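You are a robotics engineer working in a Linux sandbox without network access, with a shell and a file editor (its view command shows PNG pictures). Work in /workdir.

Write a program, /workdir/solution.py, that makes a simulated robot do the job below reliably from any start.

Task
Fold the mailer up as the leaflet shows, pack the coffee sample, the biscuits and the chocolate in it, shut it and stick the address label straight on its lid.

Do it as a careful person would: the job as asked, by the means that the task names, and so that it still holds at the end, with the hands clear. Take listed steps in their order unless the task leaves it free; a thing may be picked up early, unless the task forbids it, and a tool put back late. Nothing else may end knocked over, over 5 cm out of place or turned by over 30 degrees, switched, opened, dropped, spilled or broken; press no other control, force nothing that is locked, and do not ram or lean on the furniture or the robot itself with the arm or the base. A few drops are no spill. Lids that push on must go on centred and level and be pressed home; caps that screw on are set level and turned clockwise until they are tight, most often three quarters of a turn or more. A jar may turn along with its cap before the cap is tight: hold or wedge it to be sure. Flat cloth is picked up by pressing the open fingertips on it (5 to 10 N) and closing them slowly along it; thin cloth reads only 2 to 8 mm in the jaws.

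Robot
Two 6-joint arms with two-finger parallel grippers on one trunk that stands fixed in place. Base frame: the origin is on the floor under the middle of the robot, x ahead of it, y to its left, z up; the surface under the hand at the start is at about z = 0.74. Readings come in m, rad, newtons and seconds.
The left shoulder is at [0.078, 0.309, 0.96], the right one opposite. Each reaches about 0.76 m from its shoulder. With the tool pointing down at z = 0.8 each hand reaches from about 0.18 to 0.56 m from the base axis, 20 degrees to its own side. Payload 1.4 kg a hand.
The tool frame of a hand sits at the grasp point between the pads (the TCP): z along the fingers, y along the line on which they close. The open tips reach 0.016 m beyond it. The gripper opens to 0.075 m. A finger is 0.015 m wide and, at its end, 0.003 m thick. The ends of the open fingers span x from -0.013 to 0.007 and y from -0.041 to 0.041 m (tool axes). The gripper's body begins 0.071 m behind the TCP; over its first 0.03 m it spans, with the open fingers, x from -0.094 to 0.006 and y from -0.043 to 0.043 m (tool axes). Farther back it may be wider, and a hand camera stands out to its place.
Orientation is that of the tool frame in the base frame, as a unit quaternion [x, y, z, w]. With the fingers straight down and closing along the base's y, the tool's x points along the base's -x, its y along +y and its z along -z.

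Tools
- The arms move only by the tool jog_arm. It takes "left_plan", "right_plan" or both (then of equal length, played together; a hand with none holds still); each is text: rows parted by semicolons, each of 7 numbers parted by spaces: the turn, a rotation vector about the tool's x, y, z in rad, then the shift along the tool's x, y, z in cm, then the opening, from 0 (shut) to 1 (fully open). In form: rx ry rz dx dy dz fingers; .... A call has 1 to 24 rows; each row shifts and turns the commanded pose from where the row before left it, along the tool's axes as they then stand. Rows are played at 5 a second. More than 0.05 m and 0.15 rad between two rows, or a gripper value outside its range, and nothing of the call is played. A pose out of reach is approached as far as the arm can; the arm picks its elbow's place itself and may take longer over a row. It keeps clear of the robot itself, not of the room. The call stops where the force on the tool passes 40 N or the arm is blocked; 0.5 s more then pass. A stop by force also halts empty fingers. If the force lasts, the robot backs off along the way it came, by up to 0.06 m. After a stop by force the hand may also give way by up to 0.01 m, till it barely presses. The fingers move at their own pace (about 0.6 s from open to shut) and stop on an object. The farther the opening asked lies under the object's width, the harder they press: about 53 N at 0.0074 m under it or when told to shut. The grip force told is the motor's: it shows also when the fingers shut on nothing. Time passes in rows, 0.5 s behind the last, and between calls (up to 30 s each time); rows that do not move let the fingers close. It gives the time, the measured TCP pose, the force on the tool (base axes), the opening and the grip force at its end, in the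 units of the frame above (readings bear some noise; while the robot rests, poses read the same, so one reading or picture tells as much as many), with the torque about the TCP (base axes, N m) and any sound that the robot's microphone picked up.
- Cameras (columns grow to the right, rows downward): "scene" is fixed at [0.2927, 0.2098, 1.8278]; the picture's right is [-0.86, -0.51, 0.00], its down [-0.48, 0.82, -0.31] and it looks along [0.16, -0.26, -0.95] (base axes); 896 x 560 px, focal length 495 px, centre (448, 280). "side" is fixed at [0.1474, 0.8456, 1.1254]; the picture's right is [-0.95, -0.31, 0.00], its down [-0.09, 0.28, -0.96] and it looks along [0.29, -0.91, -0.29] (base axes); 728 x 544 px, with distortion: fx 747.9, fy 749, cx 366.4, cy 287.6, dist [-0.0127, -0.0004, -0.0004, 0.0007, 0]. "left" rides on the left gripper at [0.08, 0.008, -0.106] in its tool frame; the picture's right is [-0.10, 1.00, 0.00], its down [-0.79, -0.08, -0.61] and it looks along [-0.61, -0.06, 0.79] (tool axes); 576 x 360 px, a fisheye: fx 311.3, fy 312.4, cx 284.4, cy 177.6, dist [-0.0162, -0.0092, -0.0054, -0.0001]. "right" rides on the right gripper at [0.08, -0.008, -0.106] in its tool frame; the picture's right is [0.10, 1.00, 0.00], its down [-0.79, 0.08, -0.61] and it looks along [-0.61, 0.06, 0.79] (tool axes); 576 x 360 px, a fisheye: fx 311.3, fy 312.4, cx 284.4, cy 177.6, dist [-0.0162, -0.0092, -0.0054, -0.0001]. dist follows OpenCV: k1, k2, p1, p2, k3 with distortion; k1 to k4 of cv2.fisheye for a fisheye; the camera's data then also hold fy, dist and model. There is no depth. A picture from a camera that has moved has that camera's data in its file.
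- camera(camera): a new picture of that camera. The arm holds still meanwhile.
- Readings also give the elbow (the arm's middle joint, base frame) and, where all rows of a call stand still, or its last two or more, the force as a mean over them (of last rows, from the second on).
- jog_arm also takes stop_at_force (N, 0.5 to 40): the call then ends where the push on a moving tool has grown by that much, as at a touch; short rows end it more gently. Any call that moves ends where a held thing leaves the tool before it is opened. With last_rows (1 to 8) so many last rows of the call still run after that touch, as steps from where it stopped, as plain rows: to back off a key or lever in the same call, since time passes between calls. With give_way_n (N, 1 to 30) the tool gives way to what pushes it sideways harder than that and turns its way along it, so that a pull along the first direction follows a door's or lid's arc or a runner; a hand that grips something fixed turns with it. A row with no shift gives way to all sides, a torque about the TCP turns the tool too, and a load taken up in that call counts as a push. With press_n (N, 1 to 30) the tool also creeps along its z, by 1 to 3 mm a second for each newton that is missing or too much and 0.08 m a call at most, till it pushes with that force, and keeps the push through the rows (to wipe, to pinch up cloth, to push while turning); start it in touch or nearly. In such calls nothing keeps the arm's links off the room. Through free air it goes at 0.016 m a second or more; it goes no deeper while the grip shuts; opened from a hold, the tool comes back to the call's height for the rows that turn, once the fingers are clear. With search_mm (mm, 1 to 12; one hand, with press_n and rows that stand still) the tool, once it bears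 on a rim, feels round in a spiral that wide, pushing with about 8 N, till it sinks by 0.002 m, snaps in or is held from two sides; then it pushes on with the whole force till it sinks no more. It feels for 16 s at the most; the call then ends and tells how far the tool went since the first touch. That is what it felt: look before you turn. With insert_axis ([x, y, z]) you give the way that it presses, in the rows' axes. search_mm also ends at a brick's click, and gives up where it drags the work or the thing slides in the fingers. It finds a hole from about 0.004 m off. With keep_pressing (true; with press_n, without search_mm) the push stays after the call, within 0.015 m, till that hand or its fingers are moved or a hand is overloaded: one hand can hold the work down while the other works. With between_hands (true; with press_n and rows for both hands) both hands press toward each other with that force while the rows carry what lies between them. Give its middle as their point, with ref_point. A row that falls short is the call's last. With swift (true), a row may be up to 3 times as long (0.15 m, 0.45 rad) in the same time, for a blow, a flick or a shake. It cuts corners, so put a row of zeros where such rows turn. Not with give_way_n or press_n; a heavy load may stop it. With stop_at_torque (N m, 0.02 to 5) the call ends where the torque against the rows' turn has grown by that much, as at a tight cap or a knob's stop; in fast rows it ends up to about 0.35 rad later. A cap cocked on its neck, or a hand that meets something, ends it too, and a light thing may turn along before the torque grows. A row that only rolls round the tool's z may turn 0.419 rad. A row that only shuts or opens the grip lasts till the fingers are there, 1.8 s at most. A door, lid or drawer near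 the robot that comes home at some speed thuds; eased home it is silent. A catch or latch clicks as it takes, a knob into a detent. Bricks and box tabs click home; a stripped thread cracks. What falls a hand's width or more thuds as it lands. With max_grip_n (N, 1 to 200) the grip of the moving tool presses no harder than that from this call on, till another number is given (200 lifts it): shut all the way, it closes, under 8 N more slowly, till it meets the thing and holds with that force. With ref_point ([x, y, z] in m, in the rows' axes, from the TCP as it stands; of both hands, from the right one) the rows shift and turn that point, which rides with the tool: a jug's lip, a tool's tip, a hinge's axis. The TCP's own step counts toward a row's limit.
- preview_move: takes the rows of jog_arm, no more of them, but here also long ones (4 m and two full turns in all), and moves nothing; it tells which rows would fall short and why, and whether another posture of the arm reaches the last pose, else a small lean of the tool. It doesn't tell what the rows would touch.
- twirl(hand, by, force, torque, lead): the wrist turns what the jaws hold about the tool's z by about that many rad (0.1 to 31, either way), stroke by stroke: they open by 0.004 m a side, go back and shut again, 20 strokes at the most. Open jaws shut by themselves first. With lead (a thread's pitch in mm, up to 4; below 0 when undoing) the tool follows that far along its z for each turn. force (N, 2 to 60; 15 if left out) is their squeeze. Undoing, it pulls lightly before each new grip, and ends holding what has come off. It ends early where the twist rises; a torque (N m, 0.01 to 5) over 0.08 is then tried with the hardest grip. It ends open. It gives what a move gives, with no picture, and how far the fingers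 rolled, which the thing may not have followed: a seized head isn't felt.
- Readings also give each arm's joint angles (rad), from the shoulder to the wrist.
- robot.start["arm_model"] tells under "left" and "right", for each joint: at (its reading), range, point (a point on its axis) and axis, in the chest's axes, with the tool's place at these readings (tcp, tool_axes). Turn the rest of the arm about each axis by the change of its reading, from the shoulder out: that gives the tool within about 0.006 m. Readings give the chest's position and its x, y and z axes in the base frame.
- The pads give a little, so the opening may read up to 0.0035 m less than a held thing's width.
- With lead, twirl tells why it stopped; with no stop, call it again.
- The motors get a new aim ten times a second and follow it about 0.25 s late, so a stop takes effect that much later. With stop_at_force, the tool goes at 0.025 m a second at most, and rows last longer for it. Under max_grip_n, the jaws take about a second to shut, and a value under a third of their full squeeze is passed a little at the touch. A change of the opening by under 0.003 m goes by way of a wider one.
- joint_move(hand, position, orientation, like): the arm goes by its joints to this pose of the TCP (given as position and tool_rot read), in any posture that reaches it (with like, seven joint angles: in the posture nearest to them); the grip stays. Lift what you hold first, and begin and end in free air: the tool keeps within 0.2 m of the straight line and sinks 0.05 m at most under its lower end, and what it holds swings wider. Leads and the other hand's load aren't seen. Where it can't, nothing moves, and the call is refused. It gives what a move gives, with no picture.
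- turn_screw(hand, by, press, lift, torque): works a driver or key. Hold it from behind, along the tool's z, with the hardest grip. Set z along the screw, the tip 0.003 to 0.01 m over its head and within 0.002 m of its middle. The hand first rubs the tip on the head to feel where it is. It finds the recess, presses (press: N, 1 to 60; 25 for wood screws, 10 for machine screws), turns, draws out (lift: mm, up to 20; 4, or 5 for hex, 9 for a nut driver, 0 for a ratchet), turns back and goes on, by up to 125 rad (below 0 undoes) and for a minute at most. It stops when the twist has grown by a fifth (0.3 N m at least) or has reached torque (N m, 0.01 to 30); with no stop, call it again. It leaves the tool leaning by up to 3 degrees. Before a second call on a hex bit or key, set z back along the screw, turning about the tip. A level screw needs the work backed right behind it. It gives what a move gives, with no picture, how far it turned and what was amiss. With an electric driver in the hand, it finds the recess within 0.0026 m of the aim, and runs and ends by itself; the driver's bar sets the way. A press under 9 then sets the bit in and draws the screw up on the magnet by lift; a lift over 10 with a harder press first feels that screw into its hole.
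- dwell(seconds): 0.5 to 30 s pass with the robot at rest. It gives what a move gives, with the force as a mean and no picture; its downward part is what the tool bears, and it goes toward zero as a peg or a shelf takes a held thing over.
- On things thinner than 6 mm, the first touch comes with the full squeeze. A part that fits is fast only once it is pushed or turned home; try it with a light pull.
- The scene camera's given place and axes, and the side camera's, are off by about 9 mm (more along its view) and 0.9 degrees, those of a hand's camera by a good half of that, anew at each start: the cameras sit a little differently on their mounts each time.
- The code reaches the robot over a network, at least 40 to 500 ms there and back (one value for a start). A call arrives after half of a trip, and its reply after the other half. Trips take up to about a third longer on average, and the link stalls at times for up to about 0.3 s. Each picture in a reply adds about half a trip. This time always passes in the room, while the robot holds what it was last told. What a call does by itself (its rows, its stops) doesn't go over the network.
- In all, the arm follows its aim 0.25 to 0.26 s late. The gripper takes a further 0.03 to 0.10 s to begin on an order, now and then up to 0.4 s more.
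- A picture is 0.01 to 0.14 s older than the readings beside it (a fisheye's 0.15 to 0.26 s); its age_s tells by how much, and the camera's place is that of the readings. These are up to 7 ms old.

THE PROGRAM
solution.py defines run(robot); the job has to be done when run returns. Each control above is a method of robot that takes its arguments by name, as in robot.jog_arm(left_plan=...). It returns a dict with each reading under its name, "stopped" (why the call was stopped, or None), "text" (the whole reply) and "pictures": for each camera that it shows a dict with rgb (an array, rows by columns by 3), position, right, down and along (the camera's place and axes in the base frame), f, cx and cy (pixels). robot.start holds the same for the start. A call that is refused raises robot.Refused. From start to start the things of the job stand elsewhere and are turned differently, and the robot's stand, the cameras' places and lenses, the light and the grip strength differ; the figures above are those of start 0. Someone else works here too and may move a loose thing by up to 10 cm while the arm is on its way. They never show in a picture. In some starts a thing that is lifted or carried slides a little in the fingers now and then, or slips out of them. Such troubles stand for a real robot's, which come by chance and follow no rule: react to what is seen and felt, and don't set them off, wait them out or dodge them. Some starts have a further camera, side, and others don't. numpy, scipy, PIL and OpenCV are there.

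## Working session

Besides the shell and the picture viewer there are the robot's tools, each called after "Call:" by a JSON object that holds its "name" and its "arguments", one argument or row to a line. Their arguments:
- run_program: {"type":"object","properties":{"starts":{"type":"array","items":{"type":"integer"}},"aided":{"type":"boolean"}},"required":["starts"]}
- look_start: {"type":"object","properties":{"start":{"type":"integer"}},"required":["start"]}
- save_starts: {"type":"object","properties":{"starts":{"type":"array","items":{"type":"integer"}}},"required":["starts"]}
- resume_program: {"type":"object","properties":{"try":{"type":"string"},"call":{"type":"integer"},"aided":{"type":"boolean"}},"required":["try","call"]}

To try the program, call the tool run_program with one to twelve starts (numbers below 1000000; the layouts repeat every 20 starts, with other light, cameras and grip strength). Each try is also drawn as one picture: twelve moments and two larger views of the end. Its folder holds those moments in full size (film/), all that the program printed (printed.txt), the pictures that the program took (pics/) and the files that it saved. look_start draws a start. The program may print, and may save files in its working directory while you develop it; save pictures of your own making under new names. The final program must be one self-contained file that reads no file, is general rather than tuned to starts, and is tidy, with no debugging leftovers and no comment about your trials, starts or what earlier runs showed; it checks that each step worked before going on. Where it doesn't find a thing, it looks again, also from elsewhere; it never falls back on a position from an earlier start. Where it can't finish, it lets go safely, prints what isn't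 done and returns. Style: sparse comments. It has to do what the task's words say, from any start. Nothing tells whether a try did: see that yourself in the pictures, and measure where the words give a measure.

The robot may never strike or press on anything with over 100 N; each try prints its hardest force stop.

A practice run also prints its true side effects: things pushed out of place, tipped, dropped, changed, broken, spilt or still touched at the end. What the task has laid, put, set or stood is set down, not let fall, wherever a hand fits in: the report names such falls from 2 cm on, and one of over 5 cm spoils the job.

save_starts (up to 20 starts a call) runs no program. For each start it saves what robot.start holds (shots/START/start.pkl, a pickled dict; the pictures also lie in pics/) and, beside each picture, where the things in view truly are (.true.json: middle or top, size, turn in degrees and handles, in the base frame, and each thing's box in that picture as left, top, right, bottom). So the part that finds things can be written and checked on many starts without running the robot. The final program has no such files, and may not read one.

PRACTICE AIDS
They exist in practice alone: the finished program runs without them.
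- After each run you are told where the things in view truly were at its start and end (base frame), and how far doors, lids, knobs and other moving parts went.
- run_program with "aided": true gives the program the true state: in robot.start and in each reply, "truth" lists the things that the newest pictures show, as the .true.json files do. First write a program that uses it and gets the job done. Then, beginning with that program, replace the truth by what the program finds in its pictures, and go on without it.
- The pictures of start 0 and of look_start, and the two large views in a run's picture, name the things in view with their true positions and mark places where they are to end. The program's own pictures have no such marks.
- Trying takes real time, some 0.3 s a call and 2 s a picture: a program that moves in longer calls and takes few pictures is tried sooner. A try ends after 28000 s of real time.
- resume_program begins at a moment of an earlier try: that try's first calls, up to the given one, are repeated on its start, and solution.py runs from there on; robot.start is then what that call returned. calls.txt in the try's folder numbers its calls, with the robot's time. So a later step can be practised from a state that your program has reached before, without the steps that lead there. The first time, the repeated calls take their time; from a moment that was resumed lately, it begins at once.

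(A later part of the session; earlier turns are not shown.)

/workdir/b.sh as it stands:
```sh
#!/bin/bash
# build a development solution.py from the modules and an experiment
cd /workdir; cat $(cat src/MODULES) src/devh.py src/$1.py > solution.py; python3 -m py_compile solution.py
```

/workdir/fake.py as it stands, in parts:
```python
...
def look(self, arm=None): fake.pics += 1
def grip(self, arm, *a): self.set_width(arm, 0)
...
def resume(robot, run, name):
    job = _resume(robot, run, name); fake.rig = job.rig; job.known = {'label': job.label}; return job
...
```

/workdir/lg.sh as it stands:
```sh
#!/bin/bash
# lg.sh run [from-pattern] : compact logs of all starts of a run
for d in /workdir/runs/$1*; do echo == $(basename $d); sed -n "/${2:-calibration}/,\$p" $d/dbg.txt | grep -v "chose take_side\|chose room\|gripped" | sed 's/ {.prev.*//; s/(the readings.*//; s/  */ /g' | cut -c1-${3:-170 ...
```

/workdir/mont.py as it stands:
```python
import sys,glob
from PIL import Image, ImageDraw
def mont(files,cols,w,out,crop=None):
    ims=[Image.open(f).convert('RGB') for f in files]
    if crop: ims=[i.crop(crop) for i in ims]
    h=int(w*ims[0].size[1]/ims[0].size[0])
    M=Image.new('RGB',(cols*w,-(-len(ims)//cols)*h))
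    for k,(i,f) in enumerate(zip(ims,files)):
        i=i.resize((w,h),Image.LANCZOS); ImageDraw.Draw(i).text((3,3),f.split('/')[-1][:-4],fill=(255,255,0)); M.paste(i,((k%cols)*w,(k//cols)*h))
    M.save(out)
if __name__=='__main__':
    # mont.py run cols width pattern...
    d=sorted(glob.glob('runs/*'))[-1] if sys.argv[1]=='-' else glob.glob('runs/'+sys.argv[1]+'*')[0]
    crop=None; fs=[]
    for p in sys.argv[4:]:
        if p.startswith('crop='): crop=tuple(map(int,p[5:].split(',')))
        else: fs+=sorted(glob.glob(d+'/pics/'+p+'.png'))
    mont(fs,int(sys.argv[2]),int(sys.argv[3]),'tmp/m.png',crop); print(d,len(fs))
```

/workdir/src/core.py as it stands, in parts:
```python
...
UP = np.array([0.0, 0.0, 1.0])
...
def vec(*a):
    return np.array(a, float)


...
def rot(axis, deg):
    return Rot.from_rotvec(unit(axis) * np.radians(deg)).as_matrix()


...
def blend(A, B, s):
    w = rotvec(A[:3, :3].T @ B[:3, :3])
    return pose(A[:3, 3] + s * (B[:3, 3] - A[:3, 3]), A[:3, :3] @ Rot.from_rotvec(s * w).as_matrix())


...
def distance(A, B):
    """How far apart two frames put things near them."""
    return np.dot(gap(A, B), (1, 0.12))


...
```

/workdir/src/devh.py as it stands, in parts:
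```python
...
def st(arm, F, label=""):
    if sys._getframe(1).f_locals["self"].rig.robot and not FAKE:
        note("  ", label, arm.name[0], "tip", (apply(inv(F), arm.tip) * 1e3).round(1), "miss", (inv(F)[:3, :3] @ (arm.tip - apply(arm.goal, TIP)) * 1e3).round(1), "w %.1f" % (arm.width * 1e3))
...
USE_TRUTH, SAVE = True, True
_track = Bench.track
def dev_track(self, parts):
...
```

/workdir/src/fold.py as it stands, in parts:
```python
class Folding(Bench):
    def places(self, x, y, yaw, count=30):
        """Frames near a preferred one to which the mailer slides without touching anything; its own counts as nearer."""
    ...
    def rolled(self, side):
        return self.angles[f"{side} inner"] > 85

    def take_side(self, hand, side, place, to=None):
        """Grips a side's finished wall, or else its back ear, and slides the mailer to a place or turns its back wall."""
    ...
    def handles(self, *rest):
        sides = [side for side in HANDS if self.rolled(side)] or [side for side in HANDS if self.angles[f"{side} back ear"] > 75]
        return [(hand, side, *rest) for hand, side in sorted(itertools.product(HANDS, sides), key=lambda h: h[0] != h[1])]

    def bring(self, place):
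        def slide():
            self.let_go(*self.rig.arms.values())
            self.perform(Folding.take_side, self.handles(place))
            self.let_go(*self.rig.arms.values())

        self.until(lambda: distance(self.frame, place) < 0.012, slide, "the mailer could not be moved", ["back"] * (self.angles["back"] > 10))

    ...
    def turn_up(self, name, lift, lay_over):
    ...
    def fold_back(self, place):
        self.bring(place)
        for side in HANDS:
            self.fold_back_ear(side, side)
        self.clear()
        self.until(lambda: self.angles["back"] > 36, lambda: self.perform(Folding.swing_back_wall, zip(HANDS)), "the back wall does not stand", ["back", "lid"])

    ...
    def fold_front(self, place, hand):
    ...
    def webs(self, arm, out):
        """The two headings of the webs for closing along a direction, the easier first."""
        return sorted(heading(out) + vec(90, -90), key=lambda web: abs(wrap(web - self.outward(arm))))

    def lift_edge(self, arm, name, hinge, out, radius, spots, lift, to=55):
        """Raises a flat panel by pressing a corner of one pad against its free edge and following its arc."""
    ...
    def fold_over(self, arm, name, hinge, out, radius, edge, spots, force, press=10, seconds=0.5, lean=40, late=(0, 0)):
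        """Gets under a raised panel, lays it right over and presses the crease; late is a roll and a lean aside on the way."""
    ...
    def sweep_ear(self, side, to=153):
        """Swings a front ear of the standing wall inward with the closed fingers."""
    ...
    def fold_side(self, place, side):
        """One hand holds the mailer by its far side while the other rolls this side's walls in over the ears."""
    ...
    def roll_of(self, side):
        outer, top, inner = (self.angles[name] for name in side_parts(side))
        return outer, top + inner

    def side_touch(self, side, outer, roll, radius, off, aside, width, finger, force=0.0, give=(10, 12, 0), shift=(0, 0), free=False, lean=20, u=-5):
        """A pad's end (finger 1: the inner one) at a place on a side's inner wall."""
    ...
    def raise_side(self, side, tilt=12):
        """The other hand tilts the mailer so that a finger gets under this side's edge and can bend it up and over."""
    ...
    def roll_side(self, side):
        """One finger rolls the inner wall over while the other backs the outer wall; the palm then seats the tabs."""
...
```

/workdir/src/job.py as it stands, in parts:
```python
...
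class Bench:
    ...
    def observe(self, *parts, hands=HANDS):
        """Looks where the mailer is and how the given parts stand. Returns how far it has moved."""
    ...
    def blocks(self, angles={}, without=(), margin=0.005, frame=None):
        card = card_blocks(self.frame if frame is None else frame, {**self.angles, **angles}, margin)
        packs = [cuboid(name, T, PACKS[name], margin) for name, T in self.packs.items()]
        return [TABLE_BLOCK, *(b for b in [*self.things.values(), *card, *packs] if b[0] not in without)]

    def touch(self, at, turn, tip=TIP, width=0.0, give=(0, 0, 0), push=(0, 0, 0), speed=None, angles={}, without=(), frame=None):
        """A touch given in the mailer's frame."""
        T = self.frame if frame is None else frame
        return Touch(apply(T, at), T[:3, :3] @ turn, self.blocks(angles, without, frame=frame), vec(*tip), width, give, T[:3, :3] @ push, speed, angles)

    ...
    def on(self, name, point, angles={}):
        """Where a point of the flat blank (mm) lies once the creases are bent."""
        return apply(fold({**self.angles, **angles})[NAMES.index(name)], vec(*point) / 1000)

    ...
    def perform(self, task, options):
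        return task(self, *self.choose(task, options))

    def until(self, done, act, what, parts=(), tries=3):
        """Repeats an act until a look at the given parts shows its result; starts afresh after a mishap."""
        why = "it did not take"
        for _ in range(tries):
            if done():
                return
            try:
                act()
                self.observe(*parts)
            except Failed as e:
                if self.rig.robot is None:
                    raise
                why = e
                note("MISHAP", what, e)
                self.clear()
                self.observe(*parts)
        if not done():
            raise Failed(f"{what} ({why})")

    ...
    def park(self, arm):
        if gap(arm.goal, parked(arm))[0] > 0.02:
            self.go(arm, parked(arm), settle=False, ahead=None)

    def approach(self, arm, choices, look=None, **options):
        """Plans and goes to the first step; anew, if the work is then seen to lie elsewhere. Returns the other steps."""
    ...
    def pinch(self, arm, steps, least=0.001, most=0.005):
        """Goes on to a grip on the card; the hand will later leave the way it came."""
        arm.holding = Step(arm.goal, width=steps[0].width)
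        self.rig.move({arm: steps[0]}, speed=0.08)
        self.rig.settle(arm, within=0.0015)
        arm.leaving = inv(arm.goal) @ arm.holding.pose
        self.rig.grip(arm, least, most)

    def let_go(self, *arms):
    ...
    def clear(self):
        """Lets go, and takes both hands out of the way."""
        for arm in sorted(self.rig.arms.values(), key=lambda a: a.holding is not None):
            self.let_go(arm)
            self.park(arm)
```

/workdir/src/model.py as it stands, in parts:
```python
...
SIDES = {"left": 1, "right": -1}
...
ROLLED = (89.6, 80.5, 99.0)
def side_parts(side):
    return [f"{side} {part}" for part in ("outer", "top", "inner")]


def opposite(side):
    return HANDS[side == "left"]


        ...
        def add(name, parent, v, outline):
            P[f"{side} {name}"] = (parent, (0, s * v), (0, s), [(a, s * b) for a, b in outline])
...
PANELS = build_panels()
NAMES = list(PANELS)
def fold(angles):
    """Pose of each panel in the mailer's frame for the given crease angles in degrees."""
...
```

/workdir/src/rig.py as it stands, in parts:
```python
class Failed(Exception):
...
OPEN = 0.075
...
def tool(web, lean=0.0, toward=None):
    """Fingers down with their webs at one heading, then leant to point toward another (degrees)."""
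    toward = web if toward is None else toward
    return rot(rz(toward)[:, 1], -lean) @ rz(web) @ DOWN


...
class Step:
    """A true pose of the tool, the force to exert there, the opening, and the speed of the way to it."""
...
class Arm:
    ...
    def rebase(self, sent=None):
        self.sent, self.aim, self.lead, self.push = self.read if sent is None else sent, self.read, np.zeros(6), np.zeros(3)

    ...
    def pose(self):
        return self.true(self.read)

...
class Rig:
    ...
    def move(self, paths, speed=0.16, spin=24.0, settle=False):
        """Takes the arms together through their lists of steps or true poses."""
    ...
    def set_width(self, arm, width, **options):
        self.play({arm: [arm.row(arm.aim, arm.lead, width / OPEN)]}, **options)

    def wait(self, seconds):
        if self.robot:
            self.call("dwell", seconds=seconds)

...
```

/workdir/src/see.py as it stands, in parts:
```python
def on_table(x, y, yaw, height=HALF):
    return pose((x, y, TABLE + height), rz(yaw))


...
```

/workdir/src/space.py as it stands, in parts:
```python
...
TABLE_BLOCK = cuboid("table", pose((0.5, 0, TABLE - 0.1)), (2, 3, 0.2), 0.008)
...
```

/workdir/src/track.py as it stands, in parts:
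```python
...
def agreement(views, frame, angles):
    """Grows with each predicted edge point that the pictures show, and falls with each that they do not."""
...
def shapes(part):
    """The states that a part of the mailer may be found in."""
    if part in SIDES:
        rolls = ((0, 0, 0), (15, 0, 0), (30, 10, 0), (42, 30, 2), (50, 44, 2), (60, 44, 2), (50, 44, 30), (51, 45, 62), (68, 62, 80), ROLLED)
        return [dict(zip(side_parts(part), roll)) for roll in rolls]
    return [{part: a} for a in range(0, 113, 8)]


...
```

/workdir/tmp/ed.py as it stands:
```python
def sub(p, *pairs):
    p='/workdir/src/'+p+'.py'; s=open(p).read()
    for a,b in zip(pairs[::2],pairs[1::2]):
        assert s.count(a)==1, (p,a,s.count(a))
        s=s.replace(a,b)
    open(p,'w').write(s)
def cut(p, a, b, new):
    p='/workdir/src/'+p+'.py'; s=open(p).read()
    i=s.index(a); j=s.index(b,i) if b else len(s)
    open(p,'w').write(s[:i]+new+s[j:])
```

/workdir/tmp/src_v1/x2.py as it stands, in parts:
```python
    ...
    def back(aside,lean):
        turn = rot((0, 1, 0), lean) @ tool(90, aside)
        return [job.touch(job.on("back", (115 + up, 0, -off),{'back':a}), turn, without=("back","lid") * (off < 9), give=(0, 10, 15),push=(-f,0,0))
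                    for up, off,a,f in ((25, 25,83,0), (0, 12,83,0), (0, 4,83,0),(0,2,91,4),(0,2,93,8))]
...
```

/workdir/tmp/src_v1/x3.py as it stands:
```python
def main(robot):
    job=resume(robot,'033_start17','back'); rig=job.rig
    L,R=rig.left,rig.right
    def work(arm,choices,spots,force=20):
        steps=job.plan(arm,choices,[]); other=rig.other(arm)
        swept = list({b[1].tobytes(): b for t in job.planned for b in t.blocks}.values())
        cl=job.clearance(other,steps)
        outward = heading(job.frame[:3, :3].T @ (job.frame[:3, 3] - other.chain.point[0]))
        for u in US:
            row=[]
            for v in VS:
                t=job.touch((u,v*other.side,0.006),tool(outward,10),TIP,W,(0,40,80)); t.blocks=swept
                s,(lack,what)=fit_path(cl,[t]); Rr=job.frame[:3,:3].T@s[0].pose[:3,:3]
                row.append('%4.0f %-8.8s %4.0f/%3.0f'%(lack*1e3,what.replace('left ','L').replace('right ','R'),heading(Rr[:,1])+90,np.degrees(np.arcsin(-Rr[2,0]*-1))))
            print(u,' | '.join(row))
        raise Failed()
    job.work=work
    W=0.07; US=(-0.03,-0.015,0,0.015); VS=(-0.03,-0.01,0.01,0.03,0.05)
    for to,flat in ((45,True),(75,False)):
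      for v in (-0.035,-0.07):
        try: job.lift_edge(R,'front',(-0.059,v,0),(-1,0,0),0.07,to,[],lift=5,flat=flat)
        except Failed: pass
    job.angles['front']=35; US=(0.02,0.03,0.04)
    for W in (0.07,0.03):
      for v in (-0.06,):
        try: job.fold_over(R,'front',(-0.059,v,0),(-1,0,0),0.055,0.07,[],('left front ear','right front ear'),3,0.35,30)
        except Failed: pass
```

```bash
cd /workdir; ./lg.sh 077_start4 "CHECKPOINT fold_front" 190 | head -60; ./lg.sh 077_start1 "CHECKPOINT fold_back " 190 | grep -A30 "077_start1$" | head -40
```

```text
== 077_start4
[476] CHECKPOINT fold_front_left t=608 real=1474 pics=85
[476] chose fold_side 0 (0.374 -0.080 -3) right lack 0.6
[485] see (0.375 -0.081 -3) err [0.6 0.5] 0.1 437/531
[510] see (0.375 -0.078 -2) err [ 0.5 -0.2] -0.5 608/724 back=85/85 Router=2 Rtop=-1 Rinner=-1 tilt 1
[536] see (0.379 -0.072 2) err [1.1 0.6] 0.1 586/735 back=85/85 Router=46 Rtop=43/44 Rinner=1/2
[551] seat 0 r tip [ 20.2 -91.7 25.4] miss [ 5.2 -0.5 8.7] w 8.5
[555] seat 0 r tip [ 20.9 -91.8 25.9] miss [ 5.9 -0.6 9.1] w 8.5
[559] seat 0 r tip [ 21.2 -91.9 25.8] miss [ 6.2 -0.7 9.1] w 8.9
[565] see (0.382 -0.075 3) err [1.6 0.1] -0.1 311/444 Router=90/90 Rtop=80/69 Rinner=99/110
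[577] see (0.377 -0.081 0) err [0.5 1.4] 0.0 910/1029 back=84 front=86 lid=-2
[577] CHECKPOINT fold_side_right t=722 real=1805 pics=99
[577] chose fold_side 0 (0.377 -0.081 0) left lack 2.1
[586] see (0.377 -0.082 0) err [0.9 0.7] 0.0 454/502
[606] see (0.377 -0.079 0) err [0.4 0.6] -0.0 561/645 back=82/82 Louter=0 Ltop=-1 Linner=0
[633] see (0.376 -0.079 0) err [-1. 1.6] 0.3 423/501 back=82/82 Louter=46 Ltop=35/36 Linner=7/6
[633] plan approach roll_side left lack 2.0 left front ear choice 1
[647] seat 0 l tip [ 5.4 91. 22.4] miss [-2.4 -0.2 5.7] w 8.9
[651] seat 0 l tip [ 6. 91. 23.4] miss [-1.7 -0.2 6.6] w 8.9
[655] seat 0 l tip [ 6.1 91.1 23.3] miss [-1.7 -0.1 6.5] w 8.9
[661] see (0.379 -0.079 0) err [1.2 1.3] 0.0 329/447 Louter=72/64 Ltop=60/43 Linner=79/71 Lfear=81/86
[664] see (0.378 -0.080 0) err [0.7 1.1] 0.0 362/418 back=82 Louter=64/64 Ltop=42/43 Linner=71/71
[676] seat 0 l tip [ 16.3 152.2 18.4] miss [ 1.3 61. 1.6] w 6.2
[680] seat 0 l tip [ 15.7 154.4 13.8] miss [ 0.7 63.2 -2.9] w 5.6
[684] STOPPED stopped in row 8 (left hand): the arm was blocked; the commanded pose is now the measured one
[684] MISHAP the left wall is not locked a move ended early: stopped in row 8 (left hand): the arm was blocked; the commanded pose is now the measured one
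[686] STOPPED stopped in row 17 (left hand): the held thing left the tool; the commanded pose is now the measured one
[697] see (0.367 -0.088 -2) err [ 20.6 124.2] -2.4 188/1334 Louter=65 Ltop=66 Linner=84 Rinner=112/55 Rtop=68/38 Router=90/40 Rbear=90/80 back=82/38 tilt 38
[707] see (0.364 -0.203 -0) err [18.4 8.5] 0.6 228/687 Rinner=55/65 Rtop=38/47 tilt 38
[739] see (0.395 -0.043 -18) err [ 23. -13.] 0.9 198/716 back=95/44 Rbear=80/71 Router=43/36 tilt 44
[739] plan approach take_side left lack 3.8 left inner choice 3
[748] see (0.383 -0.131 -5) err [ 18. -21.] 4.7 92/517 Ltop=66/34 Louter=65/8 Lbear=86/76 tilt 41
[759] see (0.378 -0.168 -2) err [ 21.1 -11.1] 0.6 181/607 Linner=82/87 Louter=8/14 tilt 41
[769] see (0.354 -0.214 21) err [15.7 0.9] 7.4 114/563 Linner=87/67 Ltop=37/24 Louter=14/8 tilt 41
[778] see (0.359 -0.230 22) err [15.7 0.4] 6.0 102/473 Linner=67/87 Ltop=24/36 tilt 40
[790] see (0.350 -0.267 35) err [ 8.8 20.3] 0.9 98/460 Linner=87/71 Ltop=36/26 tilt 40
[790] MISHAP the mailer could not be moved the work does not lie still
[795] see (0.363 -0.279 41) err [21.9 7.8] 6.5 179/954 back=39/40 Linner=71/66 tilt 40
[803] see (0.358 -0.282 37) err [16.9 5.3] 3.0 128/545 tilt 40
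[827] see (0.377 -0.078 5) err [ 2. -6.3] 4.5 57/416 back=92/40 Lbear=76/90 tilt 40
[827] plan approach take_side right lack 10.4 right inner choice 2
[827] MISHAP the left wall is not locked the right hand has no room (right inner)
[832] see (0.398 -0.072 1) err [22.1 -0.4] 0.5 352/1416 Louter=14 Ltop=20 Linner=61/66 tilt 40
[832] plan approach take_side right lack 10.3 right inner choice 2
[832] MISHAP the left wall is not locked the right hand has no room (right inner)
[835] see (0.398 -0.072 1) err [22.1 -0.3] 0.5 339/1398 Louter=16 Ltop=17 Linner=62/66 tilt 40
[835] plan approach take_side right lack 10.3 right inner choice 2
[835] MISHAP the left wall is not locked the right hand has no room (right inner)
[838] see (0.398 -0.072 1) err [22.1 0.1] 0.5 356/1398 Louter=17 Ltop=16 Linner=65/66 tilt 40
[838] CRASH Failed('the left wall is not locked (the right hand has no room (right inner))') ['do_all:2042', 'fold_up:1446', 'fold_side:1590', 'until:1284']
[838] END real=2725 pics=148
== 077_start1
[252] CHECKPOINT fold_back t=314 real=755 pics=53
[252] chose fold_front 1 (0.375 -0.035 0) left lack 0.2
[258] see (0.321 -0.026 1) err [0.8 0.7] -0.7 455/485
[278] see (0.372 -0.033 0) err [0.6 0.2] -0.1 729/805 back=40/40
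[294] see (0.372 -0.033 0) err [0.4 0.2] -0.1 513/629
[305] see (0.373 -0.032 -1) err [-0.5 0.2] -0.1 508/595 front=19/19
[312] force {'l': array([-11., 5., 36.])} fold_over
[313] force {'l': array([-10., 4., 34.])} <lambda>
[318] see (0.374 -0.033 -1) err [ 1. -0.6] 0.0 471/699 front=77/76
[318] plan work fold_over right lack 3.3 lid choice 0
[338] see (0.374 -0.033 -1) err [ 0.5 -0.3] -0.2 450/550
[338] plan work fold_over right lack 2.8 lid choice 0
[362] see (0.374 -0.033 -1) err [ 1. -0.5] -0.1 482/606 front=87/93 Lfear=0/-43 Rfear=0/-43
[362] plan work sweep_ear left lack 2.8 left front ear choice 0
[379] see (0.373 -0.033 -1) err [-0.1 -0.3] -0.2 474/600 Lfear=89/85 front=86/85
[379] plan work sweep_ear right lack 3.4 right front ear choice 0
[403] see (0.374 -0.033 -1) err [ 0.6 -0.6] -0.3 588/642
[415] see (0.374 -0.033 -1) err [0.5 1. ] -0.4 715/802 Rfear=90/90 front=86/86
[423] CHECKPOINT fold_front_left t=577 real=1375 pics=82
[423] chose fold_side 0 (0.335 -0.035 0) right lack 0.7
[434] see (0.374 -0.033 -1) err [-0.2 0.4] -0.3 465/518
[457] see (0.337 -0.037 0) err [0.6 0.2] -0.9 767/842 back=38/37
[466] see (0.337 -0.037 0) err [0.9 0.3] -0.9 408/439
[480] see (0.338 -0.037 1) err [0.5 0.5] 0.1 610/644 back=87/87 Router=1 Rtop=-1 Rinner=-0
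[507] see (0.339 -0.037 2) err [-0.3 0.8] -0.1 572/687 back=87/87 Router=46 Rtop=46/43 Rinner=7/2
[521] PREVIEW right hand would fall short: row 3 (row 3: the arm would meet the robot's body; short by 0.013 m and 0.035 rad; another posture of the arm reaches the last pose)
[522] TEXT heard: click, click
[522] MISHAP the right wall is not locked a move ended early: the arm has no room
[523] PREVIEW right hand would fall short: row 19, 20 (row 19: the arm would meet the robot's body; short by 0.015 m and 0.017 rad; another posture of the arm reaches the last pose)
[524] STOPPED stopped in row 15 (right hand): the held thing left the tool; the commanded pose is now the measured one
```

```bash
cd /workdir; ls runs/077_start4 | head -30; sed -n '664,686p' runs/077_start4/calls.txt | cut -c1-230; grep -n "^\[66[0-9]\]\|^\[67[0-9]\]" runs/077_start4/dbg.txt | cut -c1-200
```

```text
calls.txt
ck_cal.pkl
ck_fold_back.pkl
ck_fold_back_ear_left_left.pkl
ck_fold_front_left.pkl
ck_fold_side_right.pkl
dbg.txt
film
film.png
obs_0066.pkl
obs_0077.pkl
obs_0093.pkl
obs_0105.pkl
obs_0121.pkl
obs_0140.pkl
obs_0158.pkl
obs_0182.pkl
obs_0202.pkl
obs_0216.pkl
obs_0225.pkl
obs_0238.pkl
obs_0279.pkl
obs_0290.pkl
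obs_0315.pkl
obs_0331.pkl
obs_0342.pkl
obs_0345.pkl
obs_0361.pkl
obs_0385.pkl
obs_0410.pkl
664 832.4 s camera
665 837.8 s preview_move
666 839.6 s jog_arm
667 840.4 s jog_arm
668 841.2 s jog_arm
669 842.1 s jog_arm
670 842.9 s jog_arm
671 843.2 s preview_move
672 847.6 s jog_arm
673 853.3 s jog_arm
674 854.6 s jog_arm
675 854.8 s preview_move
676 856.4 s jog_arm
677 857.2 s jog_arm
678 858.5 s jog_arm
679 858.7 s preview_move
680 860.5 s jog_arm
681 861.4 s jog_arm
682 862.7 s jog_arm
683 862.9 s preview_move
684 865.6 s jog_arm
685 866.1 s preview_move
686 870.0 s jog_arm
64:[661]  see (0.379 -0.079 0) err [1.2 1.3] 0.0 329/447 Louter=72/64 Ltop=60/43 Linner=79/71 Lfear=81/86
65:[664]  see (0.378 -0.080 0) err [0.7 1.1] 0.0 362/418 back=82 Louter=64/64 Ltop=42/43 Linner=71/71
66:[676]    seat 0 l tip [ 16.3 152.2  18.4] miss [ 1.3 61.   1.6] w 6.2
```

```bash
cd /workdir; ls runs/077_start4 | grep -v "obs_\|ck_"; ls runs/077_start4/film; sed -n '536,566p' runs/077_start4/calls.txt | tr '\n' ';'; echo; sed -n '633,662p' runs/077_start4/calls.txt | tr '\n' ';'; echo; tail -20 runs/077_start4/printed.txt | cut -c1-300; ls runs/077_start4/pics | tail -130 | grep png | tr '\n' ' '
```

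```text
calls.txt
dbg.txt
film
film.png
pics
printed.txt
solution.py
00_0s.png
01_87s.png
02_195s.png
03_329s.png
04_452s.png
05_587s.png
06_745s.png
07_876s.png
08_931s.png
09_959s.png
10_1007s.png
11_1028s.png
536 666.7 s camera;537 673.4 s preview_move;538 675.1 s jog_arm;539 675.9 s jog_arm;540 676.8 s jog_arm;541 677.6 s jog_arm;542 677.7 s preview_move;543 678.5 s jog_arm;544 678.9 s preview_move;545 684.3 s jog_arm;546 684.4 s preview_move;547 685.8 s jog_arm;548 691.5 s jog_arm;549 692.3 s jog_arm;550 692.5 s preview_move;551 694.1 s jog_arm;552 694.9 s jog_arm;553 695.8 s jog_arm;554 695.9 s preview_move;555 697.7 s jog_arm;556 698.6 s jog_arm;557 699.4 s jog_arm;558 699.5 s preview_move;559 701.8 s jog_arm;560 703.0 s jog_arm;561 703.1 s preview_move;562 704.6 s jog_arm;563 704.7 s camera;564 705.1 s camera;565 705.4 s camera;566 708.6 s preview_move;
633 790.1 s camera;634 796.2 s preview_move;635 798.1 s jog_arm;636 798.9 s jog_arm;637 799.8 s jog_arm;638 800.6 s jog_arm;639 801.4 s jog_arm;640 801.8 s preview_move;641 807.2 s jog_arm;642 807.4 s preview_move;643 809.2 s jog_arm;644 814.8 s jog_arm;645 815.6 s jog_arm;646 815.8 s preview_move;647 817.4 s jog_arm;648 818.2 s jog_arm;649 819.1 s jog_arm;650 819.2 s preview_move;651 821.1 s jog_arm;652 821.9 s jog_arm;653 822.7 s jog_arm;654 822.9 s preview_move;655 825.1 s jog_arm;656 826.4 s jog_arm;657 826.5 s preview_move;658 827.9 s jog_arm;659 828.0 s camera;660 828.4 s camera;661 828.7 s camera;662 831.8 s camera;
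CRASH
500_left.png 501_right.png 520_scene.png 521_left.png 544_scene.png 545_left.png 546_right.png 570_scene.png 571_left.png 572_right.png 600_scene.png 601_left.png 602_right.png 612_scene.png 613_left.png 614_right.png 622_scene.png 623_right.png 641_scene.png 642_left.png 643_right.png 668_scene.png 669_left.png 670_right.png 696_scene.png 697_left.png 698_right.png 699_scene.png 700_left.png 701_right.png 733_scene.png 734_left.png 735_right.png 744_scene.png 745_right.png 775_scene.png 776_left.png 777_right.png 785_scene.png 786_left.png 796_scene.png 797_left.png 806_scene.png 807_left.png 815_scene.png 816_left.png 827_scene.png 828_left.png 831_scene.png 832_left.png 833_right.png 840_scene.png 841_right.png 863_scene.png 864_left.png 865_right.png 868_scene.png 869_left.png 870_right.png 871_scene.png 872_left.png 873_right.png 874_scene.png 875_left.png 876_right.png 
```

```bash
cd /workdir; cat tmp/ed.py; cat > tmp/e1.py <<'EOF'
import sys; sys.path.insert(0,'/workdir/tmp')
from ed import sub, cut
# --- rig
sub('rig', '''        reply = getattr(self.robot, tool)(**arguments)
''', '''        try:
            reply = getattr(self.robot, tool)(**arguments)
        except self.robot.Refused as e:
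            raise Failed(f"a call was refused: {e}")
''')
# --- track
cut('track', 'def shapes(part):', 'def track(', '''def shapes(part):
    """The states that a part of the mailer may be found in."""
    if part in SIDES:
        rolls = ((0, 0, 0), (15, 0, 0), (30, 10, 0), (42, 30, 2), (50, 44, 2), (60, 44, 2), (50, 44, 30), (51, 45, 62), (66, 45, 72), ROLLED)
        return [dict(zip(side_parts(part), roll)) for roll in rolls]
    return [{part: a} for a in range(-56 * ("front ear" in part), 49 if part == "floor" else 113, 8)]


''')
sub('track', 'def track(views, frame, angles, parts):', 'def track(views, frame, angles, parts, habit):')
sub('track', '''        angles = max(({**angles, **shape} for shape in [{}] + shapes(part)), key=lambda a: agreement(views, frame, a))
''', '''        angles = {**angles, **max([{}] + shapes(part), key=lambda s: agreement(views, frame, {**angles, **s}) - habit * bool(s))}
''')
# --- job
cut('job', '        for _ in range(2):\n            self.views', '    def survey', '''        self.views = [self.rig.look()] + [self.rig.look(self.rig.arms[hand]) for hand in hands]
        frame, angles, agree, seen = self.track(self.angles, parts, 0)
        if agree < max(60, 0.6 * seen):
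            self.views = [self.rig.look(eye) for eye in (None, *self.rig.arms.values())]
            tipped = (0, self.angles["back"]) if 10 < self.angles["back"] < 55 else (0,)
            guesses = [angles] + [{**self.angles, "floor": a} for a in tipped]
            frame, angles, agree, seen = max((self.track(guess, PARTS, 12) for guess in guesses), key=lambda t: t[2] - 0.4 * t[3])
            if agree < max(60, 0.45 * seen):
                raise Failed("the mailer is not seen clearly")
        moved, self.frame, self.angles = distance(frame, self.frame), frame, angles
        return moved

    def track(self, angles, parts, habit):
        return track(self.views, self.frame, angles, parts, habit)

''')
sub('model', '''NAMES = list(PANELS)
''', '''NAMES = list(PANELS)
PARTS = ["back", "lid", "front", *SIDES, "tuck", *(name for name in NAMES if "ear" in name or "wing" in name)]
''')
sub('job', '''        for _ in range(tries):
            if done():
                return
''', '''        for k in range(tries):
            if done():
                return
''')
sub('job', '''                self.clear()
                self.observe(*parts)
''', '''                self.clear(keep=k % 2 == 0)
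                self.observe(*parts)
''')
cut('job', '    def clear(self):', None, '''    def clear(self, keep=False):
        """Lets go, and takes the hands out of the way; a hand that steadies the mailer may keep its grip."""
        for arm in sorted(self.rig.arms.values(), key=lambda a: a.holding is not None):
            squeezing = arm.width > arm.grip * OPEN + 0.001 and not len(arm.load)
            if keep and squeezing and arm.holding and arm.push[2] < -5:
                continue
            if squeezing and not arm.holding:
                self.rig.set_width(arm, min(arm.width + 0.02, OPEN), max_grip_n=200)
            self.let_go(arm)
            self.park(arm)
''')
sub('rig', '''                    arm.rebase(None if stopped else arm.sent)
''', '''                    if stopped or not arm.holding:
                        arm.rebase(None if stopped else arm.sent)
''') if False else None
# --- fold
cut('fold', '    def take_side(', '    def handles(', '''    def take_side(self, hand, side, place=None, **to):
        """Grips a side's finished wall, or else its back ear; then slides the mailer to a place, or turns the ear to new angles."""
        arm, name, point = self.rig.arms[hand], f"{side} back ear", (90, SIDES[side] * 119, 0)
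        end = {**self.angles, **to}
        sweep = end["back"] - end["floor"] - self.angles["back"] + self.angles["floor"]

        def touches(lean):
            turn, at = tool(0, lean), self.on(name, point)
            above = at - 0.04 * turn[:, 2]
            if self.rolled(side):
                at = vec(0.0012 * lean - 0.032, SIDES[side] * 0.0897, 0.042)
                above = at + 0.048 * UP
            path = [self.touch(p, turn, width=0.04) for p in (above, at)]
            if not to:
                return path + [self.touch(at, turn, frame=blend(self.frame, place, s), without=(name, *side_parts(side))) for s in (0.33, 0.67, 1)]
            for share in np.linspace(0, 1, 7)[1:]:
                angles = {k: self.angles[k] + share * (to[k] - self.angles[k]) for k in to}
                path.append(self.touch(self.on(name, point, angles), tool(0, lean + share * sweep), push=-7 * UP, angles=angles, without=(name,)))
            return path

        leans = np.clip(10, 3 - sweep, 52 - sweep) + vec(0, 4, -5, 8) if to else (52, 46, 40, 25) if self.rolled(side) else (10, 20, 0, 30, 40)
        steps = self.approach(arm, lambda: map(touches, leans))
        self.pinch(arm, steps, *((0.006, 0.013) if self.rolled(side) else (0.001, 0.005)))
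        self.take_over(arm)
        self.rig.move({arm: steps[1:]}, speed=0.06, spin=20, settle=not to)
        self.frame = self.frame if to else place
        self.angles.update(to)

    def take_over(self, arm, force=7):
        if self.rig.other(arm).holding:
            self.rig.move({arm: Step(arm.goal, -force * UP)})
            self.park(self.rig.other(arm))

''')
sub('fold', 'self.take_side(opposite(hand), opposite(hand), None, 50)', 'self.take_side(opposite(hand), opposite(hand), back=50)')
sub('fold', 'self.take_side(hand, hand, None, 97)', 'self.take_side(hand, hand, back=97, floor=0)')
sub('fold', '''self.turn_up(name, lambda: self.lift_edge(arm, name, hinge, out, 0.054, spots, 3.0),
                     lambda: self.fold_over(arm, name, hinge, out, 0.04, 0.054, spots, force=3.7))''',
'''self.turn_up([name], lambda: self.lift_edge(arm, name, hinge, out, 0.054, spots, 3.0),
                     lambda: self.fold_over(arm, name, hinge, out, 0.04, 0.054, spots, force=3.7))''')
cut('fold', '    def turn_up(', '    def fold_back(', '''    def turn_up(self, parts, lift, lay_over):
        name = parts[0]

        def act():
            if self.angles[name] < 12:
                lift()
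                self.observe(*parts)
            if self.angles[name] >= 12:
                self.level()
                lay_over()

        self.until(lambda: self.angles[name] > 80, act, f"the {name} flap does not stand", parts, tries=5)

    def level(self):
        """Sets the mailer on its floor again if the lid's weight has tipped it back."""
        if self.angles["floor"] > 8:
            self.perform(lambda job, hand, side: job.take_side(hand, side, floor=0), self.handles())
            self.let_go(*self.rig.arms.values())
            self.observe("floor", "back")

''')
cut('fold', '    def fold_front(', '    def webs(', '''    def fold_front(self, place, hand):
        self.bring(place)
        arm, s, ears = self.rig.arms[hand], SIDES[hand], [f"{side} front ear" for side in (hand, opposite(hand))]
        spots = [(u, -s * v, 0.06) for u in (0.03, 0.026) for v in (0.033, 0.04, 0.025)]

        def lay_over():
            self.fold_over(arm, "front", vec(-0.059, s * 0.05, 0), vec(-1, 0, 0), 0.053, 0.07, spots, 3.0, 18, 3.0, 35, (s * 90, -s * 15))
            self.angles.update(dict.fromkeys(ears, -42.0))

        self.turn_up(["front", "floor", *ears], lambda: self.raise_front(arm), lay_over)
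        for name, side in zip(ears, (hand, opposite(hand))):
            self.until(lambda: self.angles[name] > 72, lambda: self.sweep_ear(side), f"the {name} is not folded in", [name, "front"])
        self.clear()

    def edge_touch(self, arm, name, point, angles, aside, back=0.0, **options):
        """A pinch on the front wall or the tuck flap from its free edge, with the hand leant toward its own side."""
        turn = fold({**self.angles, **angles})[NAMES.index(name), :3, :3] @ rot((0, point[0], 0), 90) @ tool(-arm.side * 90, aside)
        return self.touch(self.on(name, point, angles) - back * turn[:, 2], turn, angles=angles, **options)

    def raise_front(self, arm):
        """The other hand tips the mailer back, so that this one can pinch the front wall and bend it up against the table."""
        other = self.rig.other(arm)
        if not other.holding or self.angles["floor"] < 20:
            self.let_go(other)
            self.take_side(other.name, other.name, floor=self.angles["back"] - 3)
            self.observe("floor", "back")

        def touches(aside, slope):
            def at(floor, front, back=0, **options):
                return self.edge_touch(arm, "front", (-111, arm.side * 45, 0), dict(floor=floor, front=front), aside, back, **options)

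            floor = self.angles["floor"]
            path = [replace(at(floor, slope - floor, back, width=0.045), blocks=self.blocks()) for back in (0.04, 0)]
            stages = [(share * floor, 60 + share * (slope - floor - 60), 3 - 3 * share) for share in (0.75, 0.5, 0.25, 0)]
            stages += [(0, 72, 5), (0, 84, 5), (0, 56, 2)]
            return path + [at(a, b, push=-force * UP, without=("front",)) for a, b, force in stages] + [at(0, 56, 0.04, width=0.035, without=("front",))]

        self.rig.arms[other.name].holding, holding = None, other.holding
        self.rig.arms[other.name].holding = holding
        steps = self.approach(arm, lambda: (touches(aside, slope) for slope in (46, 52) for aside in (15, 30, 0)), others=[])
        self.pinch(arm, steps)
        self.take_over(arm, 0)
        self.rig.move({arm: steps[1:-1]}, speed=0.07, spin=20)
        self.angles.update(floor=0.0, front=42.0)
        self.let_go(arm)

''')
sub('fold', '''        self.rig.arms[other.name].holding, holding = None, other.holding
        self.rig.arms[other.name].holding = holding
''', '')
sub('fold', 'spots, force, press=10, seconds=0.5', 'spots, force, press=6, seconds=0.5')
sub('fold', '''        self.rig.wait(seconds)
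''', '''        st(arm, self.frame, "over")
        self.rig.wait(seconds)
''')
cut('fold', '    def fold_side(', '    def roll_of(', '''    def fold_side(self, place, side):
        """One hand holds the mailer by its far side while the other rolls this side's walls in over the ears."""
        far = opposite(side)
        other = self.rig.arms[far]

        def act():
            if not other.holding and self.rolled(far):
                self.take_side(far, far, place)
                self.rig.move({other: Step(other.goal, -7 * UP)})
            elif not other.holding:
                self.level()
                self.bring(place)
                self.take_side(far, far, back=90)
            self.observe("back", side)
            if self.roll_of(side)[0] < 35:
                self.raise_side(side)
                self.observe("back", side)
            if self.roll_of(side)[0] >= 35:
                self.roll_side(side)

        self.until(lambda: side in self.locked and self.rolled(side), act, f"the {side} wall is not locked", [side], tries=6)
        self.clear()
        self.observe("back", "front", "lid")

''')
sub('fold', '''free=False, lean=20, u=-5):
        """A pad's end (finger 1: the inner one) at a place on a side's inner wall."""''', '''free=False, lean=20, u=-5, part=2):
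        """A pad's end (finger 1: the inner one) at a place on a side's inner wall, or on its outer one (part 0)."""''')
sub('fold', '''self.on(parts[2], (u, s * (171.3 + radius), z - off), angles)''', '''self.on(parts[part], 1000 * PANELS[parts[part]][1] + (u, s * radius, z - off), angles)''')
cut('fold', '    def roll_side(', None, '''    def roll_side(self, side):
        """One finger rolls the inner wall over while the other backs the outer wall; the palm then seats the tabs."""
        rig, arm, (start, bent) = self.rig, self.rig.arms[side], self.roll_of(side)

        def touches(lean):
            how = dict(lean=lean, u=1.2 * lean - 29)
            if bent > 160:
                path = [self.side_touch(side, start, bent, radius, 14, 0, 0.04, 1, **how) for radius in (-15, 40)]
            elif bent > 85:
                path = [self.side_touch(side, outer, bent, radius, off, 40, OPEN, -1, part=0, free=off > 5, **how)
                        for outer, radius, off in ((start, 90, 14), (start, 55, 14), (start, 55, 3), (start / 2 + 46, 55, 2), (92, 55, 2))]
            else:
                path = [self.side_touch(side, start, bent, radius, 25, 15, 0.07, 1, free=True, **how) for radius in (85, 42)]
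                for outer, roll, off in ((start + 5, bent, 4.5), (75, bent + 5, 4.5), (91, 60, 3.5), (91, 80, 2), (91, 100, 2)):
                    path.append(self.side_touch(side, max(outer, start), max(roll, bent), 45, off, 15, 0.07, 1, 1.5, (6, 6, 0), **how))
            for roll, radius, width, aside in ((115, 47, 0.06, 10), (135, 50, 0.05, 5), (152, 50, 0.038, 0), (168, 48, 0.025, 0), (180, 46, 0.014, 0)):
                if roll > min(bent, 175) - 15:
                    how["lean"] = np.interp(roll, (100, 168), (lean, 40))
                    path.append(self.side_touch(side, 90, roll, radius, 2, aside, width, 1, 2, (0, 0, 0), **how))
            return path + [replace(path[-1], at=path[-1].at - 0.013 * UP, push=-16 * UP, blocks=[TABLE_BLOCK])]

        *steps, seated = self.approach(arm, lambda: map(touches, (36, 30)))
        rig.heard, above = "", steps[-1].pose
        rig.move({arm: steps}, speed=0.05, spin=30)
        for squeeze, force in ((5, 12), (3, 16), (9, 20)):
            rig.set_width(arm, 0, max_grip_n=squeeze)
            rig.move({arm: [Step(seated.pose, -force / 2 * UP), Step(seated.pose, -force * UP)]}, speed=0.015)
            st(arm, self.frame, "seat " + str(rig.heard.count("click")))
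            rig.move({arm: seated.pose})
            if rig.robot is None or rig.heard.count("click") >= 2:
                break
            rig.set_width(arm, 0.015, max_grip_n=200)
            rig.move({arm: above}, speed=0.04)
        locked = rig.robot is None or "click" in rig.heard
        rig.set_width(arm, 0.03 if locked else 0.07, max_grip_n=200)
        rig.move({arm: pose(0.06 * UP) @ above}, speed=0.1)
        self.angles.update(zip(side_parts(side), ROLLED if locked else (66, 45, 72)))
        if locked:
            self.locked.add(side)
            self.angles.update(front=86, back=85)
''')
sub('job', '''self.things, self.packs, self.stowed, self.label = {}, {}, [], None''', '''self.things, self.packs, self.stowed, self.locked, self.label = {}, {}, [], set(), None''')
sub('fold', 'self.places(0.335, -0.035, 0, 60)', 'self.places(0.352, -0.035, 0, 60)')
sub('fold', 'self.places(0.335, -0.04, 0, 60)', 'self.places(0.352, -0.04, 0, 60)')
# --- lid
cut('lid', '''            def at(angles, back=0, **options):''', '''            path = [at({}, back''', '''            def at(angles, back=0, **options):
                return self.edge_touch(arm, "tuck", (270, arm.side * 10, 0), angles, aside, back, **options)

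''')
# --- dev
sub('devh', 'def dev_track(self, parts):', 'def dev_track(self, guess, parts, habit):')
sub('devh', 'if FAKE: return self.frame, self.angles, 100, 100', 'if FAKE: return self.frame, guess, 100, 100')
sub('devh', '_track(self, parts)', '_track(self, guess, parts, habit)')
sub('devh', 'pickle.dump((V, self.frame, self.angles, parts', 'pickle.dump((V, self.frame, guess, parts')
sub('devh', 'USE_TRUTH, SAVE = True, True', 'USE_TRUTH, SAVE = False, True')
sub('devh', '''"w %.1f" % (arm.width * 1e3))''', '''"w %.1f" % (arm.width * 1e3), "f", arm.force.round())''')
sub('devh', '''for k in names + off]''', '''for k in names + off if not habit or k in A and abs(A[k] - angles[k]) > 5], "WIDE" * bool(habit)''')
sub('devh', '''job.rig.robot = robot
''', '''job.rig.robot = robot
    job.locked = getattr(job, "locked", set())
''')
EOF
python3 tmp/e1.py && ./b.sh x2 && OMP_NUM_THREADS=1 timeout 500 python3 fake.py 17 2>&1 | cut -c1-170 | grep -v "chose take_side\|chose room"
```

```text
def sub(p, *pairs):
    p='/workdir/src/'+p+'.py'; s=open(p).read()
    for a,b in zip(pairs[::2],pairs[1::2]):
        assert s.count(a)==1, (p,a,s.count(a))
        s=s.replace(a,b)
    open(p,'w').write(s)
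def cut(p, a, b, new):
    p='/workdir/src/'+p+'.py'; s=open(p).read()
    i=s.index(a); j=s.index(b,i) if b else len(s)
    open(p,'w').write(s[:i]+new+s[j:])
=== start 17
 chose fold_back_ear 0 left left lack 0.0
 chose fold_back 0 (0.341 -0.033 -11) lack 0.0
 chose swing_back_wall 0 left lack 0.0
 chose fold_front 1 (0.375 -0.035 0) left lack 3.0
  plan work fold_over right lack 2.2 other arm choice 1
  plan work sweep_ear left lack 2.8 left front ear choice 0
 chose fold_side 1 (0.375 -0.035 0) left lack 0.2
 chose fold_side 0 (0.375 -0.035 0) right lack 2.2
  plan approach roll_side right lack 2.2 beam choice 0
 chose pack 0 (0.345 -0.035 0) lack 0.3
 chose stow 0 coffee sample left False lack 0.3
 chose stow 0 coffee sample left False lack 0.3
 chose stow 0 biscuits left False lack 0.0
 chose stow 0 biscuits left False lack 0.0
 chose stow 0 chocolate left False lack 0.0
 chose stow 0 chocolate left False lack 0.0
 chose finish 0 (0.345 -0.035 0) lack 0.0
 chose bend_tuck 0 left lack 0.0
 chose shut_lid 0 left lack 0.0
 chose square_up 0 left lack 0.0
 chose transfer_label 2 right 52 0 90 lack 0.4
   label miss [-0.  0.  0.] [0. 0. 0.]
 chose smooth_label 0 left lack 0.0
robot time 644 s, 270 calls, 155 pics, cpu 226 s
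```

```bash
cd /workdir; cat > tmp/e2.py <<'EOF'
import sys; sys.path.insert(0,'/workdir/tmp')
from ed import sub, cut
sub('job', 'def until(self, done, act, what, parts=(), tries=3):', 'def until(self, done, act, what, parts=(), tries=3, keep=None):')
sub('job', 'self.clear(keep=k % 2 == 0)', 'self.clear(keep if self.angles["back"] > 75 and k % 3 < 2 else None)')
cut('job', '    def clear(self, keep=False):', None, '''    def clear(self, keep=None):
        """Lets go, and takes the hands out of the way, but for one that is to keep its grip."""
        for arm in sorted(self.rig.arms.values(), key=lambda a: a.holding is not None):
            squeezing = arm.width > arm.grip * OPEN + 0.001
            if not (arm is keep and arm.holding and squeezing):
                if squeezing and not arm.holding:
                    self.rig.set_width(arm, min(arm.width + 0.02, OPEN), max_grip_n=200)
                self.let_go(arm)
                self.park(arm)
''')
sub('fold', '''                self.take_side(far, far, place)
                self.rig.move({other: Step(other.goal, -7 * UP)})
''', '''                self.take_side(far, far, place)
''', '''                self.take_side(far, far, back=90)
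''', '''                self.take_side(far, far, back=90)
            self.rig.move({other: Step(other.goal, -7 * UP)})
''', '[side], tries=6)', '[side], 6, other)', 'for aside in (15, 30, 0)), others=[])', 'for aside in (15, 30, 0)))')
open('/workdir/src/x3.py','w').write('''def main(robot):
    job = resume(robot, "077_start17", "fold_back")
    job.fold_front(on_table(0.375, -0.035, 0), "left")
    job = resume(robot, "077_start17", "fold_back")
    job.fold_front(on_table(0.375, -0.035, 0), "right")
''')
EOF
python3 tmp/e2.py && ./b.sh x3 && V=1 OMP_NUM_THREADS=1 timeout 500 python3 fake.py 17 2>&1 | cut -c1-170 | grep  "raise_front\|fold_over\|FAIL\|Error\|sweep" | uniq
```

```text
  plan approach raise_front left lack 0.0  choice 0
  plan work fold_over left lack 0.2 beam choice 0
  plan work fold_over right lack 3.1 front choice 2
  plan work sweep_ear left lack 1.3 left front ear choice 0
  plan work sweep_ear right lack 2.0 right front ear choice 0
  plan work sweep_ear left lack 0.0  choice 0
  plan approach raise_front right lack 0.0  choice 0
  plan work fold_over right lack 1.7 front choice 0
  plan work fold_over left lack 0.1 left back ear choice 1
  plan work sweep_ear right lack 2.0 right front ear choice 0
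  plan work sweep_ear left lack 1.3 left front ear choice 0
  plan work sweep_ear right lack 0.0  choice 0
```

```bash
cd /workdir; V=2 OMP_NUM_THREADS=1 timeout 500 python3 fake.py 17 2>&1 | cut -c1-190 | grep -B24 "plan work fold_over right lack 3.1" | grep -v " 31.5\]"; python3 mont.py 077_start1 3 560 'pics/32[5-9]_*.png' 'pics/33[0-9]_*.png'; ls runs/077_start1/pics | grep "^3[0-6].*png" | tr '\n' ' '
```

```text
     key [405.  -68.  746.5] tilt [  0. -30.  80.] {'back': 0.7, 'front': 3.1}
     key [405.  -68.  771.5] tilt [  0. -30.  80.] {}
     key [405.  -68.  746.5] tilt [  0. -20.  60.] {'back': 1.1, 'front': 2.5}
     key [405.  -68.  771.5] tilt [  0. -20.  60.] {'other arm': 0.5}
     key [405.  -75.  746.5] tilt [  0. -20.  80.] {'front': 2.2}
     key [405.  -75.  771.5] tilt [  0. -20.  80.] {}
     key [405.  -75.  746.5] tilt [  0. -20.  60.] {'back': 1.1, 'front': 2.5}
     key [405.  -75.  771.5] tilt [  0. -20.  60.] {}
     key [405.  -60.  746.5] tilt [  0. -30.  80.] {'back': 0.7, 'front': 3.1}
     key [405.  -60.  771.5] tilt [  0. -30.  80.] {}
     key [405.  -60.  746.5] tilt [  0. -30.  60.] {'back': 1.7, 'front': 2.6}
     key [405.  -60.  771.5] tilt [  0. -30.  60.] {}
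     key [401.  -68.  746.5] tilt [  0. -20.  60.] {'front': 1.8}
     key [401.  -68.  771.5] tilt [  0. -20.  60.] {'other arm': 0.9}
     key [401.  -68.  746.5] tilt [  0. -20.  60.] {'front': 1.9}
     key [401.  -68.  771.5] tilt [  0. -20.  60.] {'other arm': 1.9}
     key [401.  -75.  746.5] tilt [  0. -20.  60.] {'front': 1.8}
     key [401.  -75.  771.5] tilt [  0. -20.  60.] {}
     key [401.  -75.  746.5] tilt [  0. -20.  60.] {'front': 1.9}
     key [401.  -75.  771.5] tilt [  0. -20.  60.] {}
     key [401.  -60.  746.5] tilt [  0. -30.  80.] {'front': 2.6}
     key [401.  -60.  771.5] tilt [  0. -30.  80.] {}
     key [401.  -60.  746.5] tilt [  0. -30.  60.] {'front': 2.0}
     key [401.  -60.  771.5] tilt [  0. -30.  60.] {}
  plan work fold_over right lack 3.1 front choice 2
305_scene.png 306_left.png 307_right.png 322_scene.png 323_left.png 324_right.png 333_scene.png 334_left.png 335_right.png 347_scene.png 348_left.png 349_right.png 368_scene.png 369_left.png Traceback (most recent call last):
  File "/workdir/mont.py", line 18, in <module>
    mont(fs,int(sys.argv[2]),int(sys.argv[3]),'tmp/m.png',crop); print(d,len(fs))
    ~~~~^^^^^^^^^^^^^^^^^^^^^^^^^^^^^^^^^^^^^^^^^^^^^^^^^^^^^^^
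  File "/workdir/mont.py", line 6, in mont
    h=int(w*ims[0].size[1]/ims[0].size[0])
            ~~~^^^
IndexError: list index out of range
```

```bash
cd /workdir; cat > tmp/e3.py <<'EOF'
import sys; sys.path.insert(0,'/workdir/tmp')
from ed import sub, cut
sub('fold', 'spots = [(u, -s * v, 0.06) for u in (0.03, 0.026) for v in (0.033, 0.04, 0.025)]', 'spots = [(0.034, -s * v, 0.028) for v in (0.04, 0.05, 0.03)]')
EOF
python3 tmp/e3.py; ./b.sh x3; V=2 OMP_NUM_THREADS=1 timeout 500 python3 fake.py 17 2>&1 | cut -c1-190 | grep -B2 "plan work fold_over" | grep -v " 31.5\]"; cat tmp/src_v1/label.py | head -80; grep -n "label" runs/07[0-4]*/printed.txt | tail -5 | cut -c1-300
```

```text
     key [238.   15.  747.5] tilt [15. 10. 15.] {}
     key [234.   15.  771.5] tilt [15.  10.  22.5] {}
  plan work fold_over left lack 0.2 beam choice 0
     key [409.  -75.  746.5] tilt [  0. -20.  60.] {}
     key [409.  -75.  771.5] tilt [  0. -20.  60.] {}
  plan work fold_over right lack 0.0  choice 0
--
     key [238.  -85.  747.5] tilt [-15.   20.   -7.5] {'front': 1.7}
     key [234.  -85.  771.5] tilt [-15.  20. -15.] {}
  plan work fold_over right lack 1.7 front choice 0
     key [409.    5.  746.5] tilt [ 0. 10. 40.] {}
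     key [409.    5.  771.5] tilt [ 0. 10. 40.] {}
  plan work fold_over left lack 0.0  choice 0

    def label_touch(self, frame, grasp, angle, rise=0.0, back=0.0, width=0.0, without=("lid", "feeder")):
        """The pinch on the label's near end, with the label raised about its far edge."""
        lean, skew, web = grasp
        length = LABEL[0] - 0.016
        at = vec(LABEL[0] / 2 - back, 0, rise) + length * vec(-np.cos(np.radians(angle)), 0, np.sin(np.radians(angle)))
        return self.touch_at(frame, at, tool(skew + web, lean, skew), width=width, without=without)

    def plan_label(self, arm, source, target):
        failure = None
        for grasp in ((lean, skew, web) for skew in (0, -15, 15, -30, 30) for lean in (68, 60, 52) for web in (90, -90)):
            def at(frame, *args, **kw):
                return self.label_touch(frame, grasp, *args, **kw)

            take = [at(source, 0, back=back, width=0.022, without=("feeder",) * (back == 0)) for back in (0.04, 0)]
            take += [at(source, angle, rise) for angle, rise in ((12, 0), (25, 0), (40, 0.002), (45, 0.03))]
            lay = [at(target, angle, rise) for angle, rise in ((90 - grasp[0], 0.05), (90 - grasp[0], 0.004), (15, 0), (8, 0))]
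            try:
                plans = self.plan(arm, [take], limit=0.003), self.plan(arm, [lay], [], limit=0.003)
                note("  grasp", grasp)
                return plans
            except Failed as e:
                failure = e
        raise failure
```

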